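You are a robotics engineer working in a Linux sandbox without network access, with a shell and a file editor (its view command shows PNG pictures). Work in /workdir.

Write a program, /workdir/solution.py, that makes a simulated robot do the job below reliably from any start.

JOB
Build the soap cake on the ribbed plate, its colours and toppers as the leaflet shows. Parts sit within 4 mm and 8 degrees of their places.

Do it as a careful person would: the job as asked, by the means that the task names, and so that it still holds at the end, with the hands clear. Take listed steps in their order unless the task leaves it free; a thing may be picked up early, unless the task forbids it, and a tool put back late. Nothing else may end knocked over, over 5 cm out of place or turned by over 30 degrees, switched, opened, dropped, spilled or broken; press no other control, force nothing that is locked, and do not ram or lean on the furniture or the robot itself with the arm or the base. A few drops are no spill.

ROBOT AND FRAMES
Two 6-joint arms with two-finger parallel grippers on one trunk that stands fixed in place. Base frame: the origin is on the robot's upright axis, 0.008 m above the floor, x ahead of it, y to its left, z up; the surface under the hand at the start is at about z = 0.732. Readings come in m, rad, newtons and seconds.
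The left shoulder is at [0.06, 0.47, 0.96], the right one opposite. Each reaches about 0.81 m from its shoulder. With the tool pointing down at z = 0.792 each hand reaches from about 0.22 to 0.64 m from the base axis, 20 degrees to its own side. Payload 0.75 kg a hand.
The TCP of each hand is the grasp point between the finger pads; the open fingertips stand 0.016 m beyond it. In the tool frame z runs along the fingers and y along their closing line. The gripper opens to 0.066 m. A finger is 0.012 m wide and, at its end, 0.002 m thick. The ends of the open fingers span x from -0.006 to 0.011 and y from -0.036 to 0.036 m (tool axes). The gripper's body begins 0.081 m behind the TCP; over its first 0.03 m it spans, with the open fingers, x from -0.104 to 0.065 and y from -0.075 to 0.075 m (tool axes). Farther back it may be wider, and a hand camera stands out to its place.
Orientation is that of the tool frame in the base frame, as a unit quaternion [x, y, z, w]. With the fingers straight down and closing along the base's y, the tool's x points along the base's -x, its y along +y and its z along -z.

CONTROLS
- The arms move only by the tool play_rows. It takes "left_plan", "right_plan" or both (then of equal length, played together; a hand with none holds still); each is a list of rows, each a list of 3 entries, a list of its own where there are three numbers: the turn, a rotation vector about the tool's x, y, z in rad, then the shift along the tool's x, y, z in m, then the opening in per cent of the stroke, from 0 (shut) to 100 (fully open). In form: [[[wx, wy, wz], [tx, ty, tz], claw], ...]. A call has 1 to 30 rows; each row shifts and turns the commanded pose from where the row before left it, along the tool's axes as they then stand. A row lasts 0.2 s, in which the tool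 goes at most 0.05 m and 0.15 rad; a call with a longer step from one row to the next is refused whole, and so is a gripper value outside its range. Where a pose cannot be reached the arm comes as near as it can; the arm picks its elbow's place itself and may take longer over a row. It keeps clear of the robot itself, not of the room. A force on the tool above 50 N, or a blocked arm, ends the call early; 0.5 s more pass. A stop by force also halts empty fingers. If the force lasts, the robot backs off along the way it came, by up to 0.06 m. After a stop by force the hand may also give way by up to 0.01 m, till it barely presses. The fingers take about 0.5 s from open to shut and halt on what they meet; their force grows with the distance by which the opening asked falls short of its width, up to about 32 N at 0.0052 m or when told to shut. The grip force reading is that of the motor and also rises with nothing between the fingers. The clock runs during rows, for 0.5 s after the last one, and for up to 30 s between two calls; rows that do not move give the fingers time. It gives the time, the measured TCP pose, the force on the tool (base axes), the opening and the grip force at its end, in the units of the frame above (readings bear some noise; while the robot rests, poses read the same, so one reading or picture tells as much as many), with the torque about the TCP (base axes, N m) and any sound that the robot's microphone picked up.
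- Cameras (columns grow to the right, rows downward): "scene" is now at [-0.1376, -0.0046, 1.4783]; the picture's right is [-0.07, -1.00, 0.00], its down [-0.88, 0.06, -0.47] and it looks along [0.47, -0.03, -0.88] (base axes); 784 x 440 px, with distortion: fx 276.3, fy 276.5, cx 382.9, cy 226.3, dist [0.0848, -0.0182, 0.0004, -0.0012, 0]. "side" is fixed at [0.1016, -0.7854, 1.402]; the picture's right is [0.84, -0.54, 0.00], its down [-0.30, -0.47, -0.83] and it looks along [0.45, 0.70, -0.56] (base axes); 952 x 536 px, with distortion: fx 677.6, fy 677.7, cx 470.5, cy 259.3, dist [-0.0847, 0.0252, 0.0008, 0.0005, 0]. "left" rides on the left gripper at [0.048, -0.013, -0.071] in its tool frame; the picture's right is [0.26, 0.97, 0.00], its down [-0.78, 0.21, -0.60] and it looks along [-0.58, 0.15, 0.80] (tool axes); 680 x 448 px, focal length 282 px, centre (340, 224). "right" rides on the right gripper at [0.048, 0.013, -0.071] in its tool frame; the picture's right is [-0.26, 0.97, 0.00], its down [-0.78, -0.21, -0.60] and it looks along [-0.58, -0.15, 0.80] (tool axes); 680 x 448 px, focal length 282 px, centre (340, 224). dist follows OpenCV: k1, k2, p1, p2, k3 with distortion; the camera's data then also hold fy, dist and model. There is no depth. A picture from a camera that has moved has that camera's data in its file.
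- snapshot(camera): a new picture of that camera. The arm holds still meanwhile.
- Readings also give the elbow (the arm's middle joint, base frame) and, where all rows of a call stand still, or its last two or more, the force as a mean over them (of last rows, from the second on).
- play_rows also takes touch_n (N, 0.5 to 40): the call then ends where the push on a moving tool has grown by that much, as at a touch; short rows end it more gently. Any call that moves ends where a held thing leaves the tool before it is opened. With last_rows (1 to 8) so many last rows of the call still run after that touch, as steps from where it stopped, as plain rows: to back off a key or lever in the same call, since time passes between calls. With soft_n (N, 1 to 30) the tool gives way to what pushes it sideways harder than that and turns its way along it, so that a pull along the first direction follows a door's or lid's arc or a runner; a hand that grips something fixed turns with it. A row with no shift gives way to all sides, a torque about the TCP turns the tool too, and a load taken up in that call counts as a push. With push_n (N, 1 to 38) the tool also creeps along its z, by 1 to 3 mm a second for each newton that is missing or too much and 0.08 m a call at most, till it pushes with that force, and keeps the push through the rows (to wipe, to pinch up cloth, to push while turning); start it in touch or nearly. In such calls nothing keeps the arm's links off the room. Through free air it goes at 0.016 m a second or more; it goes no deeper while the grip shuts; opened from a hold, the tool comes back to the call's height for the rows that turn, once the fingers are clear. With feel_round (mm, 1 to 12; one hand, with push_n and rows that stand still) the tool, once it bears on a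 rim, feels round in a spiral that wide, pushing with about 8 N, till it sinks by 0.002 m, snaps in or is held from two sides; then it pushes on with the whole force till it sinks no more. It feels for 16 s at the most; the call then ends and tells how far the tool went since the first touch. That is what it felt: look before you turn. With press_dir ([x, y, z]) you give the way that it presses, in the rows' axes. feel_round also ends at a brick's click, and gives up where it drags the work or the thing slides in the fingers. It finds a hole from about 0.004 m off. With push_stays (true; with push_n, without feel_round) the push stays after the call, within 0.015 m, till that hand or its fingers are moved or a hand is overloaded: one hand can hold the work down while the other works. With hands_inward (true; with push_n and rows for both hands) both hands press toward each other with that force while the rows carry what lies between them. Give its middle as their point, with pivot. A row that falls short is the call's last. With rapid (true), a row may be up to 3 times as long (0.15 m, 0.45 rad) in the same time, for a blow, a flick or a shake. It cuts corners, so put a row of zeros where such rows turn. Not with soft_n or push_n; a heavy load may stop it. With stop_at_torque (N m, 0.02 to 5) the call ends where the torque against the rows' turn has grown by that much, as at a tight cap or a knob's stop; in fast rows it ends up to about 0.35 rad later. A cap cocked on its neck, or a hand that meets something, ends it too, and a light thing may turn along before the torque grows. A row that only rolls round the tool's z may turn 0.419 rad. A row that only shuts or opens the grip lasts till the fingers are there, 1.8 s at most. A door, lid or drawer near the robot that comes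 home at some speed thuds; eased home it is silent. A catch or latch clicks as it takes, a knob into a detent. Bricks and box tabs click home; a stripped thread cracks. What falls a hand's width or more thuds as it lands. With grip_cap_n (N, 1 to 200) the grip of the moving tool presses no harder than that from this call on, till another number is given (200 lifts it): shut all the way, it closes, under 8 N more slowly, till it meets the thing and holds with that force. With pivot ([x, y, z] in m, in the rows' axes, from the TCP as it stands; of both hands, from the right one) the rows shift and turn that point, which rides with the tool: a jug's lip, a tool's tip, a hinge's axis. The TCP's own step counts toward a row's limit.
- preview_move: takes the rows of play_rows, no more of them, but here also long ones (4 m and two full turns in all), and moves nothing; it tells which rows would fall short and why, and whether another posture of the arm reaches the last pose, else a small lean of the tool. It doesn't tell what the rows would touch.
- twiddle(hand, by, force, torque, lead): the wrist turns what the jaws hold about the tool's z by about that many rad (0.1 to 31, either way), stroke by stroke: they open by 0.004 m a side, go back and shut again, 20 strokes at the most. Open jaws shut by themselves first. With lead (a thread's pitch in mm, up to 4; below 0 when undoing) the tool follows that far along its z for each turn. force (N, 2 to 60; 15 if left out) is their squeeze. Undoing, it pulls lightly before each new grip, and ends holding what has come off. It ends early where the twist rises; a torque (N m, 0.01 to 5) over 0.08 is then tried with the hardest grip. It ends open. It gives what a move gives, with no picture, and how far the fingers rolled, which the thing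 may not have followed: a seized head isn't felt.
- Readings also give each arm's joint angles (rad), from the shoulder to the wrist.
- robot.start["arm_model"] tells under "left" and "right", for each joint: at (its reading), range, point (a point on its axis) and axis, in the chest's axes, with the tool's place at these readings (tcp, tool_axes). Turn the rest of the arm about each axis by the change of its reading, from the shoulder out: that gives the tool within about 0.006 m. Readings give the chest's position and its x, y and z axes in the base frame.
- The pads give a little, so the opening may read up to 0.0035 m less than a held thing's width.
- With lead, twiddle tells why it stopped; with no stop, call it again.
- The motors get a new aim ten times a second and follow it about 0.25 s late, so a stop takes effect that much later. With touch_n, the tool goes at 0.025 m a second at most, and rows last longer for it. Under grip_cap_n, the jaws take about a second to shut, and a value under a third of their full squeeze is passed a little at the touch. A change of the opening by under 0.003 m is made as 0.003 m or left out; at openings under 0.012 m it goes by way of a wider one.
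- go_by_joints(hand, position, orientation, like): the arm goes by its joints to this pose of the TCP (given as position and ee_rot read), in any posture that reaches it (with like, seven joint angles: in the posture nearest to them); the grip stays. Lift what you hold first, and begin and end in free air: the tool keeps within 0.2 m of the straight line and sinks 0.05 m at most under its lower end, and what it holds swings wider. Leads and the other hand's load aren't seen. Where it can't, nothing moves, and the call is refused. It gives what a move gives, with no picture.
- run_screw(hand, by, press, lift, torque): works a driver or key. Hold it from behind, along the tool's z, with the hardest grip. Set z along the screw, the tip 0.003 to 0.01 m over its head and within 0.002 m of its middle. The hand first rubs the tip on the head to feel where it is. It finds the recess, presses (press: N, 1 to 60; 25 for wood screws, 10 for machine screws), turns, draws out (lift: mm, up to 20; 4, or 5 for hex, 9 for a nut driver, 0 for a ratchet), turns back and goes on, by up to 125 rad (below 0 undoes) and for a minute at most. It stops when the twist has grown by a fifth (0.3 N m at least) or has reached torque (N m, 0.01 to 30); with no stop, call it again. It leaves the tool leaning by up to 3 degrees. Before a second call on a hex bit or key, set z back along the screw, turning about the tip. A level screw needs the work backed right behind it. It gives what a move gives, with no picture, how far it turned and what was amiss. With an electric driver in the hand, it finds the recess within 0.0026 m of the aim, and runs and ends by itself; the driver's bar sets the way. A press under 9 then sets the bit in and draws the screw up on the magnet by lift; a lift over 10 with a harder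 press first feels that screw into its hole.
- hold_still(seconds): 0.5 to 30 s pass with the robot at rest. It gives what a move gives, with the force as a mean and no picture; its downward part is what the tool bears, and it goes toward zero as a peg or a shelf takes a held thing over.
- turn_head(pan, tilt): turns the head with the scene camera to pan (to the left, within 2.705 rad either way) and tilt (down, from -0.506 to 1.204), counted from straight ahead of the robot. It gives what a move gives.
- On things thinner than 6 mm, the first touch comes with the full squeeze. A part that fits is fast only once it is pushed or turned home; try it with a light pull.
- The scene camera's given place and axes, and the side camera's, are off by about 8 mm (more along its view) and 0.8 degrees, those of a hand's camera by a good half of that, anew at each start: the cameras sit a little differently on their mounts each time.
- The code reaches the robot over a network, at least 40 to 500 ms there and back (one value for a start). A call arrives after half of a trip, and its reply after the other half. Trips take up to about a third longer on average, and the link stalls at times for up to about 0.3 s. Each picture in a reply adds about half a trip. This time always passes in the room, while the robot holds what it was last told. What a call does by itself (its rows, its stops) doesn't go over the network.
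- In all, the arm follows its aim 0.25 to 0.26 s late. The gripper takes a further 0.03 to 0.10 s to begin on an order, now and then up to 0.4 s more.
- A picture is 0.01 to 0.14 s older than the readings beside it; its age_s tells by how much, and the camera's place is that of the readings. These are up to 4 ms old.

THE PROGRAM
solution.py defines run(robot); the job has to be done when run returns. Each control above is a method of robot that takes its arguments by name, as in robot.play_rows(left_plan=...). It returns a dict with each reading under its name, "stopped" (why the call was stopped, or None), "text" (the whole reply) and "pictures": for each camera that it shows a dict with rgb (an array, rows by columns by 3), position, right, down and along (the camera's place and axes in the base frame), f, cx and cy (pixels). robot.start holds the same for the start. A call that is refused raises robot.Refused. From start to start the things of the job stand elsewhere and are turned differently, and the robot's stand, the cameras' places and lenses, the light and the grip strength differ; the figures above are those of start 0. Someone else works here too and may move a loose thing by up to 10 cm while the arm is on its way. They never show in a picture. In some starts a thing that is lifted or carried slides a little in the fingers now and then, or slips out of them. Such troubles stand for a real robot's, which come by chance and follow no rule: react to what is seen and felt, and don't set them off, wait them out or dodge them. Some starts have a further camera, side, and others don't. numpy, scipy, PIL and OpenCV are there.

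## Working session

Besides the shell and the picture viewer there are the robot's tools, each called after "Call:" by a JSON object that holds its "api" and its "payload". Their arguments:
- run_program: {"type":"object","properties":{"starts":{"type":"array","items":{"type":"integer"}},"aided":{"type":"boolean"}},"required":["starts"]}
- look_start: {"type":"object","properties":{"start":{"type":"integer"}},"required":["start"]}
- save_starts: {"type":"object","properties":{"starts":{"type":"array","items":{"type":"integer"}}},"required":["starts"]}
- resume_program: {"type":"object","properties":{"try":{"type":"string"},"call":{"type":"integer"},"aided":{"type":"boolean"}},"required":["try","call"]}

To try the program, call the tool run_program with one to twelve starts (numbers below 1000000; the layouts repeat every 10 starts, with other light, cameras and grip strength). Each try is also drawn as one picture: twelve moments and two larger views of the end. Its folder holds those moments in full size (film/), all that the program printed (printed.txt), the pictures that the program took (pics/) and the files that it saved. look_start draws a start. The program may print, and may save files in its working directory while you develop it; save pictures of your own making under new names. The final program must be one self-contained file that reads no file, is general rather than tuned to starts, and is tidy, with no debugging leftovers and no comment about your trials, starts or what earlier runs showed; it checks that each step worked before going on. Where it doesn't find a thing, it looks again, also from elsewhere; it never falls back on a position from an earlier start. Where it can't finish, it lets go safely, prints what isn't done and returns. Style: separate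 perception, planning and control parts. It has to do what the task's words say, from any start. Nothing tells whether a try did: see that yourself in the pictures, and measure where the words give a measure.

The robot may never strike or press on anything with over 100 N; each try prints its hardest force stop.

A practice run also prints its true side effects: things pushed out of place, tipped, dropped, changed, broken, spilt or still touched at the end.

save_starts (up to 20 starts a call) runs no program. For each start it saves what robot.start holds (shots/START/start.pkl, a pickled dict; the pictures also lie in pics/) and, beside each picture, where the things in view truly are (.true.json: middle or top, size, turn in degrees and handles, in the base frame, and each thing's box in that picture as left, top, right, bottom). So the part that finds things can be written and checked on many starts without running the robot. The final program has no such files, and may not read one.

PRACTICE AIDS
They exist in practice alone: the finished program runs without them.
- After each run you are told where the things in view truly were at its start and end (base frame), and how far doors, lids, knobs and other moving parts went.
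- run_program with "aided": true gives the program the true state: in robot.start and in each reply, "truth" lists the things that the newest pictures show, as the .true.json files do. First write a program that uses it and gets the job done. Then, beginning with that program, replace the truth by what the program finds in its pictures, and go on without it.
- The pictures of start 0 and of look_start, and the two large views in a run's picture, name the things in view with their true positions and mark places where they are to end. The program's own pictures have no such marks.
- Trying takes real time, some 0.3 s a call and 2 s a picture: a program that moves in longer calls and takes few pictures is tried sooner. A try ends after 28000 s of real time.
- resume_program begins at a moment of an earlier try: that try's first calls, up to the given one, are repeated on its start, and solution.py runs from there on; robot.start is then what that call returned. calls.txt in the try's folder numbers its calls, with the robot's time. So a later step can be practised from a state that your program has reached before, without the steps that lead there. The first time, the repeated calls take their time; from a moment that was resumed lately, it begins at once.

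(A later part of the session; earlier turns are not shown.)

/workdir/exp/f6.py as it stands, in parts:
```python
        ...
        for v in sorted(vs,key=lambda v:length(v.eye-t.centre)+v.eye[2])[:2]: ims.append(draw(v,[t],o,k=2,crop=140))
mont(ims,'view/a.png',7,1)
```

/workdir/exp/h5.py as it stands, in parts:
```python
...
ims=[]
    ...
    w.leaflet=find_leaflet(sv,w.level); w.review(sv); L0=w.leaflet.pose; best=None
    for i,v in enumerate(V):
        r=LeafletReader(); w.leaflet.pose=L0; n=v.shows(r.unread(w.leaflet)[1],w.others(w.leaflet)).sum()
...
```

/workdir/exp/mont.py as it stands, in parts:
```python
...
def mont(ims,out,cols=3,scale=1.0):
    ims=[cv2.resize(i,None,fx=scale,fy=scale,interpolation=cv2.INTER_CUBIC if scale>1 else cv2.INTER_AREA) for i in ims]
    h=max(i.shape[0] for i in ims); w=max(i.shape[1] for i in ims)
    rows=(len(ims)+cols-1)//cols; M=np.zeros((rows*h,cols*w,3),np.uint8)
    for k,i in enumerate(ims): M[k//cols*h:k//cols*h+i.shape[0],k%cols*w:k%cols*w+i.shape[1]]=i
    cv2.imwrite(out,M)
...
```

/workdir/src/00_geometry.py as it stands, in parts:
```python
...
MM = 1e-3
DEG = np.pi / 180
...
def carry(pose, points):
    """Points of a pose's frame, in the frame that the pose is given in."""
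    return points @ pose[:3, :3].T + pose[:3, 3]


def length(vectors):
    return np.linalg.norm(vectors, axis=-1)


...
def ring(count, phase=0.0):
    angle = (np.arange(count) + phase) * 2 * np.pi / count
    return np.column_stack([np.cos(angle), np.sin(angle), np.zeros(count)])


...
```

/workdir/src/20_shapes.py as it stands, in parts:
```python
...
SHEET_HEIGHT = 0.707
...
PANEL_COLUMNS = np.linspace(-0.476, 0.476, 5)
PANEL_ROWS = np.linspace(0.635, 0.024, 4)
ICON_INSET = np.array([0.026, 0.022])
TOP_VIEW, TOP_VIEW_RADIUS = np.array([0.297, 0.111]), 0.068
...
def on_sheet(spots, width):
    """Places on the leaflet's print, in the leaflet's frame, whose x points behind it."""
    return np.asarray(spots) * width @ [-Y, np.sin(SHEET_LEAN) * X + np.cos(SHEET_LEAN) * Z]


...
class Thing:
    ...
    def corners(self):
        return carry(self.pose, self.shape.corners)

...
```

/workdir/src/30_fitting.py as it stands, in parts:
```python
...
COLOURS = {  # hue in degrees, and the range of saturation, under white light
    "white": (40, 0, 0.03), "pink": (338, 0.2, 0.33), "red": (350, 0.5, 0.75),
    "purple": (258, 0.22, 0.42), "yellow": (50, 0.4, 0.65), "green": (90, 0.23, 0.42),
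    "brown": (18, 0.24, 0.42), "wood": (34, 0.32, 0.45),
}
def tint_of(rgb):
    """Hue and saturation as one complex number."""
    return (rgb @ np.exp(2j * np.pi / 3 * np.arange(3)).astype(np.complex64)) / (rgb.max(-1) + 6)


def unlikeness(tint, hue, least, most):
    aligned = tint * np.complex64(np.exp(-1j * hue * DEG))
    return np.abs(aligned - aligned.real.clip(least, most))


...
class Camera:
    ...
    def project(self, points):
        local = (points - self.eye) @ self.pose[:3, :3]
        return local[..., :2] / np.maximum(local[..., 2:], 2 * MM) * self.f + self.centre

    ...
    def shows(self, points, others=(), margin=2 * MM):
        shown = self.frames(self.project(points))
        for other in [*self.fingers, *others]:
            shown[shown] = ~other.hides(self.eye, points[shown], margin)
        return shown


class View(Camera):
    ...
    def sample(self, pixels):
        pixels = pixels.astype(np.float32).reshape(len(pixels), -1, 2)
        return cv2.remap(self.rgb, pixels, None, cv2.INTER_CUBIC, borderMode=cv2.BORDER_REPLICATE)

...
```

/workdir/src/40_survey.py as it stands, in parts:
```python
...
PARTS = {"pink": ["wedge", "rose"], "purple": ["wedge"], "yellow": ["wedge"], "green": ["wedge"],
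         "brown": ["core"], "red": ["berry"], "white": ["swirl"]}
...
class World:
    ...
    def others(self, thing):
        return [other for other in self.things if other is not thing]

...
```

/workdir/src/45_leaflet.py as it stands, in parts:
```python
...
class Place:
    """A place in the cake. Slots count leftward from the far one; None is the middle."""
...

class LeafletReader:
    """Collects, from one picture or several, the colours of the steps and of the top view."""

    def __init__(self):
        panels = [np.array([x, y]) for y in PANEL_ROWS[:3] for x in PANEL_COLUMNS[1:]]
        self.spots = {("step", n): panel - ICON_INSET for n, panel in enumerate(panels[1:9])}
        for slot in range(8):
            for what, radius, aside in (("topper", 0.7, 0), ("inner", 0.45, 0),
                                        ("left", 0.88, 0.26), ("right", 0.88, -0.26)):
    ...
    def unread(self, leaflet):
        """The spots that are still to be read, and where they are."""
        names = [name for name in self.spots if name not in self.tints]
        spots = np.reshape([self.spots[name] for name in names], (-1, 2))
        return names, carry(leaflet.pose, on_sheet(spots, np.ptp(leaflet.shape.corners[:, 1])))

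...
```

View /workdir/view/a.png

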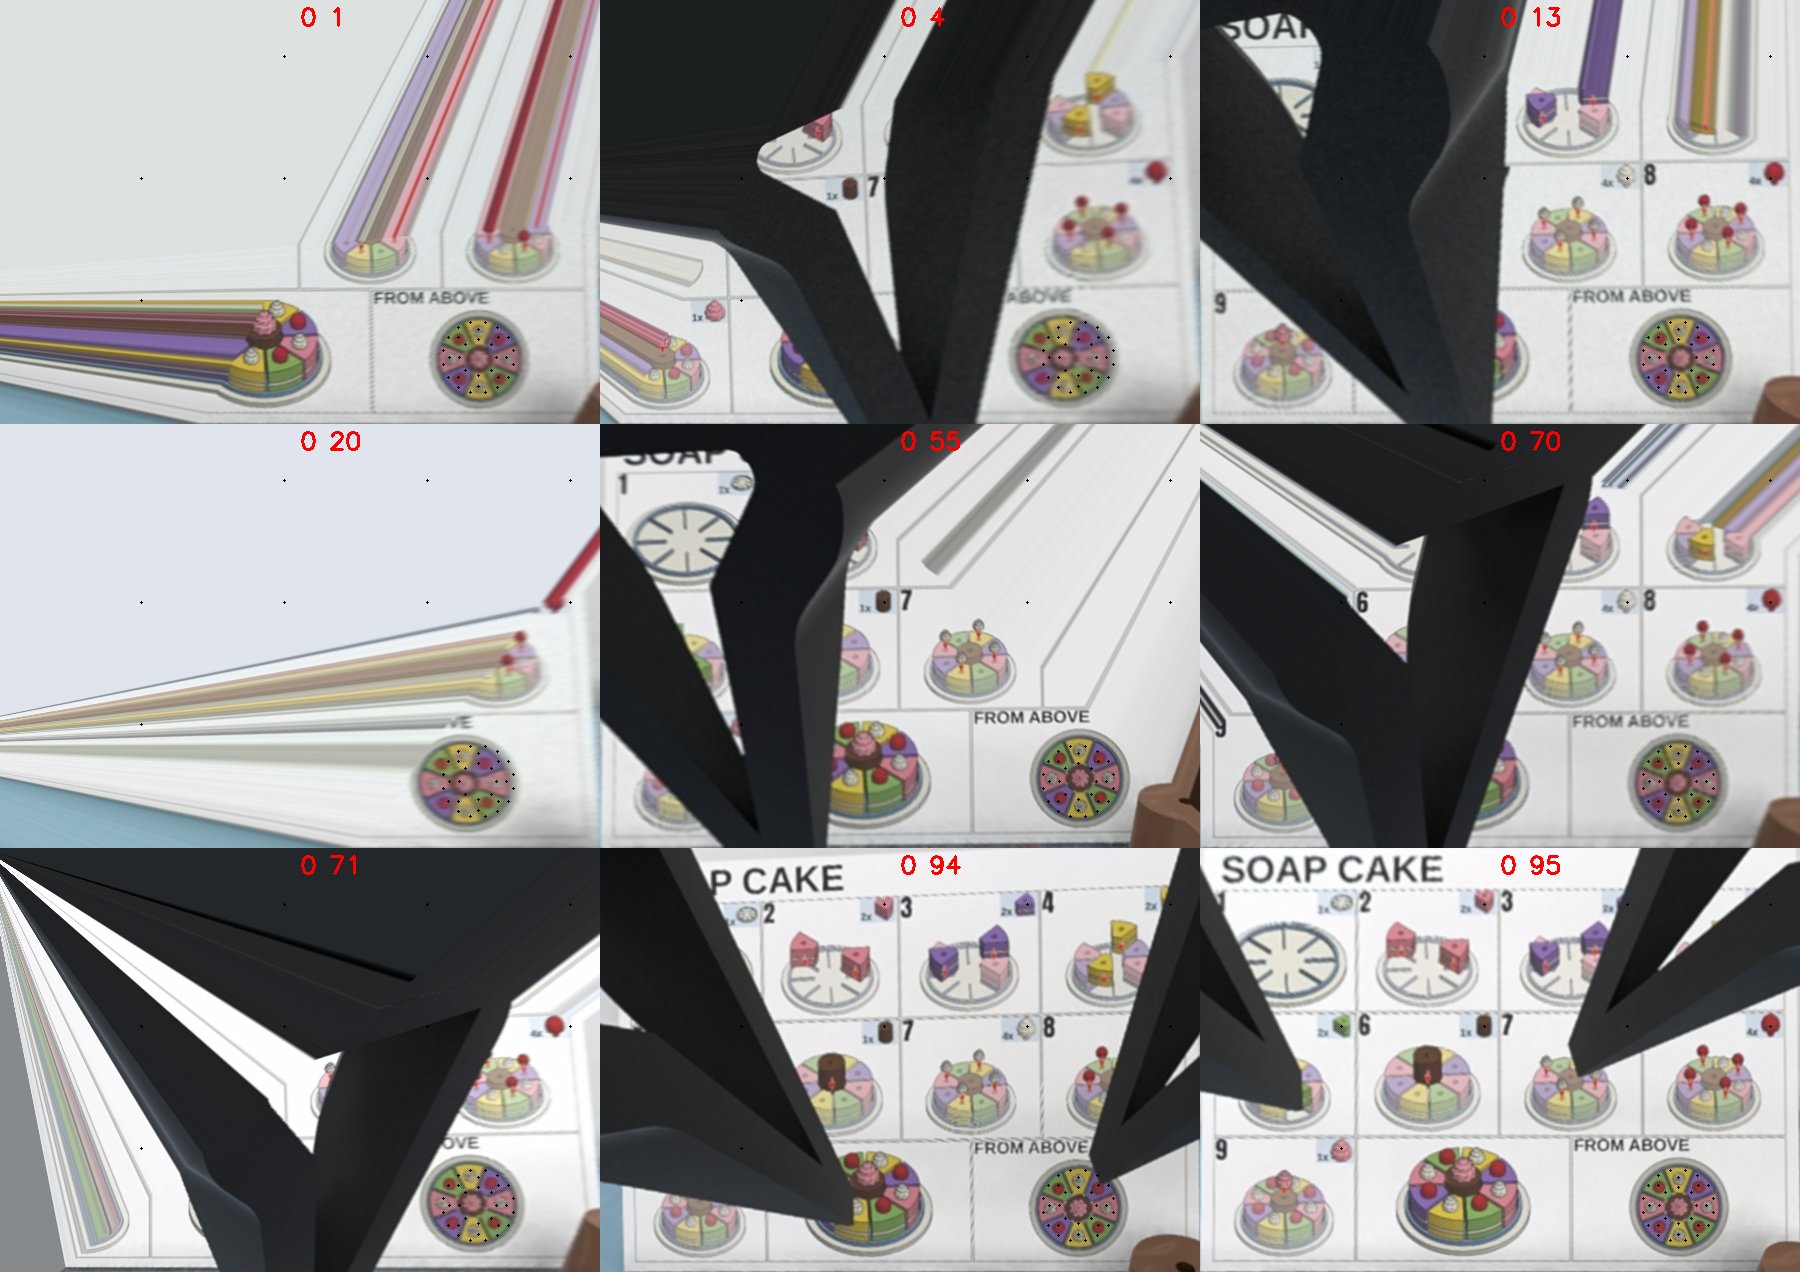

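```bash
cd /workdir && python3 - <<'E'
f='src/45_leaflet.py'; s=open(f).read(); s=s[:s.index('class LeafletReader')]+'''def likest_colour(tints, choices):
    return min(choices, key=lambda colour: np.median(unlikeness(tints, *COLOURS[colour])))


def icon_tint(rgb):
    """The tint of a step's icon, from a patch of the sheet that has it somewhere."""
    tints = tint_of(rgb[rgb.max(-1) > 0.3 * np.median(rgb)])
    inked = tints[(abs(tints) > 0.17) & (unlikeness(tints, 205, 0, 1) > 0.1)]
    return np.median(inked.real) + 1j * np.median(inked.imag) if len(inked) > 25 else 0j


def top_view_places(rgb, grid, shown):
    """The wedges and their toppers, from a patch that has the top view; None if it is covered."""
    dark = shown & (rgb.min(-1) < 0.7 * np.percentile(rgb.min(-1), 90))
    disc = length(grid) < TOP_VIEW_RADIUS * 1.1
    cover = cv2.filter2D(dark * 1.0, -1, disc / disc.sum(), borderType=cv2.BORDER_CONSTANT)
    right, up = np.moveaxis(grid - grid.reshape(-1, 2)[cover.argmax()], -1, 0) / TOP_VIEW_RADIUS
    soaps = [colour for colour, names in PARTS.items() if "wedge" in names]
    places = []
    for slot in range(8):
        spot = (up - 1j * right) * np.exp(-1j * slot * np.pi / 4)
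        topper = abs(spot - 0.7) < 0.1
        wedge = (abs(np.angle(spot)) < 0.3) & (abs(abs(spot) - 0.7) < 0.27) & (abs(spot - 0.7) > 0.2)
        if cover.max() < 0.7 or not shown[topper].all():
            return None
        top = likest_colour(tint_of(rgb[topper]), ["white", "red"])
        places += [Place(likest_colour(tint_of(rgb[wedge & shown]), soaps), "wedge", slot),
                   Place(top, PARTS[top][0], slot)]
    return places


class LeafletReader:
    """Collects, from one picture or several, the steps' icons and the view from above."""

    def __init__(self, leaflet):
        self.leaflet = leaflet
        panels = [np.array([x, y]) for y in PANEL_ROWS[:3] for x in PANEL_COLUMNS[1:]]
        self.unread = {step: (panel - ICON_INSET, 0.036) for step, panel in enumerate(panels[1:9])}
        self.unread["top view"] = TOP_VIEW, 0.11
        self.icons, self.places = {}, None

    def points(self, spots):
        return carry(self.leaflet.pose, on_sheet(spots, np.ptp(self.leaflet.shape.corners[:, 1])))

    def targets(self):
        """Points round all that is still to be read."""
        return self.points(np.vstack([middle + half * ring(6)[:, :2]
                                      for middle, half in self.unread.values()]))

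    def read(self, view, others):
        for item, (middle, half) in list(self.unread.items()):
            grid = np.stack(np.meshgrid(*[np.arange(-half, half, 0.002)] * 2), -1)
            points = self.points(middle + grid)
            shown, rgb = view.shows(points, others, 3 * MM), view.sample(view.project(points))
            if item == "top view":
                self.places = shown.mean() > 0.8 and top_view_places(rgb, grid, shown)
                if self.places:
                    del self.unread[item]
            elif shown.mean() > 0.95:
                self.icons[item] = icon_tint(rgb)
                del self.unread[item]

    def steps(self):
        """The places that each step fills; None unless icons and top view agree."""
        places = [*self.places, Place("brown", "core", None), Place("pink", "rose", None)]
        kinds = list(dict.fromkeys(place.kind for place in places))
        tints = np.array([self.icons[step] for step in sorted(self.icons)])
        unlike = np.transpose([unlikeness(tints, *COLOURS[colour]) for colour, _ in kinds])
        icons, matches = linear_sum_assignment(unlike ** 2)
        if len(kinds) != len(tints) or unlike[icons, matches].max() > 0.2:
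            return None
        steps = []
        for match in matches:       # of two steps of one colour, the wedges come first
            kind = next(place.kind for place in places if place.colour == kinds[match][0])
            steps.append([place for place in places if place.kind == kind])
            places = [place for place in places if place.kind != kind]
        return steps


'''
open(f,'w').write(s)
s=open('exp/h5.py').read(); s=s[:s.index('    for i,v in enumerate(V):')]+'''    IC={}; PL=Counter(); R=LeafletReader(w.leaflet); texs=[]
    for i,v in enumerate(V):
        if length(w.leaflet.centre-v.eye)>.5: continue
        r=LeafletReader(w.leaflet); r.read(v,w.others(w.leaflet)); R.read(v,w.others(w.leaflet))
        for k,t in r.icons.items(): IC.setdefault(k,[]).append('%d/%.2f'%(np.angle(t)/DEG,abs(t)))
        if r.places: PL[' '.join(p.colour[:2] for p in r.places)]+=1
    r=LeafletReader(w.leaflet); r.read(sv,w.others(w.leaflet)); print('scene',{k:'%d/%.2f'%(np.angle(t)/DEG,abs(t)) for k,t in r.icons.items()},r.places and ' '.join(p.colour[:2] for p in r.places))
    print(s,PL,R.unread.keys()); [print(' ',k,IC[k][:12]) for k in sorted(IC)]
    if not R.unread: print([(p[0].colour,[x.slot for x in p]) for p in R.steps()])
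    if s==3:
        g=np.stack(np.meshgrid(np.linspace(-.5,.5,600),np.linspace(SHEET_HEIGHT,0,424)),-1); P=r.points(g); tex=sv.sample(sv.project(P)).clip(0,255).astype(np.uint8)[:,:,::-1].copy()
        t2=cv2.imread('view/tex0_95.png'); tex[292:420,375:540]=t2[292:420,375:540]; cv2.imwrite('exp/tex.png',tex)
'''
open('exp/h5.py','w').write(s)
E
python3 exp/h5.py
```

```text
scene {0: '-12/0.19', 1: '0/0.00', 2: '50/0.23', 3: '0/0.00', 4: '0/0.00', 5: '0/0.00', 6: '-8/0.23', 7: '0/0.00'} ye wh gr wh pi wh pi wh ye wh gr wh pi wh pi wh
0 Counter({'ye wh gr re pi wh pu re ye wh gr re pi wh pu re': 12, 'ye wh gr re pi wh pu re ye wh ye wh pi wh pu re': 1, 'ye wh ye wh pi wh pu re ye wh gr re pi wh pu re': 1, 'ye wh ye re pi wh pu re ye wh gr re pi wh pu re': 1}) dict_keys([])
  0 ['-11/0.28', '-7/0.28', '-7/0.28', '-8/0.29', '-7/0.28', '-7/0.29', '-7/0.27', '-7/0.27']
  1 ['-99/0.24', '-97/0.25', '-96/0.24', '-96/0.27', '-95/0.24', '-95/0.26', '-95/0.26', '-96/0.26']
  2 ['49/0.34', '49/0.38', '49/0.26', '50/0.40', '50/0.37', '50/0.34', '49/0.36', '49/0.42']
  3 ['89/0.26', '89/0.27', '87/0.31', '89/0.28', '92/0.25', '91/0.27', '89/0.29', '91/0.26', '91/0.28', '91/0.24', '89/0.28', '90/0.28']
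  4 ['14/0.26', '11/0.24', '11/0.25', '15/0.25', '15/0.27', '17/0.27', '15/0.26', '16/0.24', '16/0.27', '16/0.27', '15/0.27', '17/0.24']
  5 ['0/0.00', '0/0.00', '0/0.00', '0/0.00', '0/0.00', '0/0.00', '0/0.00', '0/0.00', '0/0.00', '0/0.00', '0/0.00', '0/0.00']
  6 ['-7/0.39', '-7/0.42', '-5/0.53', '-7/0.42', '-7/0.31', '-1/0.52', '-2/0.48', '-1/0.50', '-2/0.42', '-1/0.53', '-1/0.53', '-1/0.55']
  7 ['-10/0.27', '-11/0.26', '-12/0.24', '-11/0.25', '-11/0.27', '-10/0.26', '-10/0.25', '-10/0.26', '-8/0.24', '-8/0.25', '-7/0.26', '-7/0.26']
[('pink', [2, 6]), ('purple', [3, 7]), ('yellow', [0, 4, 5]), ('green', [1]), ('brown', [None]), ('white', [0, 2, 4, 5, 6]), ('red', [1, 3, 7]), ('pink', [None])]
scene {0: '-3/0.24', 1: '-91/0.20', 2: '49/0.33', 3: '87/0.23', 4: '25/0.25', 5: '0/0.00', 6: '0/0.36', 7: '-6/0.22'} ye wh ye re pi wh pi re ye wh gr re pi wh pi re
3 Counter({'ye wh gr re pi wh pu re ye wh gr re pi wh pu re': 9, 'ye wh gr re pi wh pu re ye wh gr wh pi wh pu re': 1, 'ye wh gr wh pi wh pu re ye wh gr re pi wh pu re': 1}) dict_keys([])
  0 ['-6/0.26', '-8/0.27', '-7/0.26']
  1 ['-100/0.22', '-97/0.25', '-98/0.23']
  2 ['49/0.34', '49/0.36']
  3 ['87/0.28', '88/0.25', '87/0.27', '88/0.27']
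  4 ['17/0.26', '18/0.24', '15/0.26', '16/0.25', '15/0.25', '16/0.28', '15/0.27', '17/0.24']
  5 ['0/0.00', '0/0.00', '0/0.00', '0/0.00', '0/0.00']
  6 ['-3/0.37', '-2/0.41', '-2/0.52', '-3/0.53', '-4/0.45']
  7 ['-7/0.26', '-7/0.26', '-6/0.25', '-6/0.25', '-6/0.26', '-9/0.24', '-8/0.26', '-8/0.26', '-8/0.26', '-8/0.26', '-8/0.26', '-8/0.26']
[('pink', [2, 6]), ('purple', [3, 7]), ('yellow', [0, 4]), ('green', [1, 5]), ('brown', [None]), ('white', [0, 2, 4, 6]), ('red', [1, 3, 5, 7]), ('pink', [None])]
scene {0: '-17/0.19', 1: '-106/0.20', 2: '46/0.24', 3: '0/0.00', 4: '0/0.00', 5: '0/0.00', 6: '-12/0.25', 7: '-16/0.18'} ye wh gr wh pi wh pi wh ye wh gr wh pi wh pi wh
7 Counter({'ye wh gr re pi wh pu re ye wh gr re pi wh pu re': 3, 'ye wh gr re pi wh pu re ye wh ye wh pi wh pu re': 1, 'ye wh gr wh pi wh pu re ye wh gr wh pi wh pu wh': 1}) dict_keys([0, 1, 2])
  3 ['87/0.25', '89/0.23', '86/0.26', '91/0.23', '89/0.24', '90/0.22']
  4 ['5/0.20', '7/0.22', '10/0.21', '9/0.21']
  5 ['0/0.00', '0/0.00', '0/0.00']
  6 ['-10/0.43']
  7 ['-15/0.25', '-16/0.24', '-17/0.22', '-16/0.24', '-15/0.21', '-15/0.22', '-13/0.23', '-15/0.22', '-14/0.24']
```

```bash
cd /workdir && python3 - <<'E'
s=open('exp/h5.py').read()
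s=s.replace("if r.places: PL[' '.join(p.colour[:2] for p in r.places)]+=1","""if r.places:
            px=v.project(r.points(TOP_VIEW+TOP_VIEW_RADIUS*ring(12)[:,:2])); ok=' '.join(p.colour[:2] for p in r.places)=='ye wh gr re pi wh pu re ye wh gr re pi wh pu re'; print(ok,length(px-px.mean(0)).min().round(),end='; ')
            if not ok: g=np.stack(np.meshgrid(*[np.arange(-.11,.11,.001)]*2),-1); ims.append(v.sample(v.project(r.points(TOP_VIEW+g))).clip(0,255).astype(np.uint8)[::-1,:,::-1].copy())""").replace("; [print(' ',k,IC[k][:12]) for k in sorted(IC)]","")+"mont(ims,'view/a.png',7,1)\n"
open('exp/h5.py','w').write(s)
E
python3 exp/h5.py | grep True | cut -c1-300
```

```text
False 11.0; True 16.0; False 15.0; True 19.0; True 22.0; True 15.0; False 13.0; True 17.0; True 29.0; True 17.0; True 16.0; True 14.0; True 31.0; True 24.0; True 18.0; scene {0: '-12/0.19', 1: '0/0.00', 2: '50/0.23', 3: '0/0.00', 4: '0/0.00', 5: '0/0.00', 6: '-8/0.23', 7: '0/0.00'} ye wh gr wh pi wh
True 15.0; False 21.0; True 16.0; True 29.0; True 20.0; True 20.0; True 26.0; True 26.0; True 33.0; False 20.0; True 14.0; scene {0: '-3/0.24', 1: '-91/0.20', 2: '49/0.33', 3: '87/0.23', 4: '25/0.25', 5: '0/0.00', 6: '0/0.36', 7: '-6/0.22'} ye wh ye re pi wh pi re ye wh gr re pi wh pi re
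True 18.0; False 22.0; False 19.0; True 20.0; True 17.0; scene {0: '-17/0.19', 1: '-106/0.20', 2: '46/0.24', 3: '0/0.00', 4: '0/0.00', 5: '0/0.00', 6: '-12/0.25', 7: '-16/0.18'} ye wh gr wh pi wh pi wh ye wh gr wh pi wh pi wh
```

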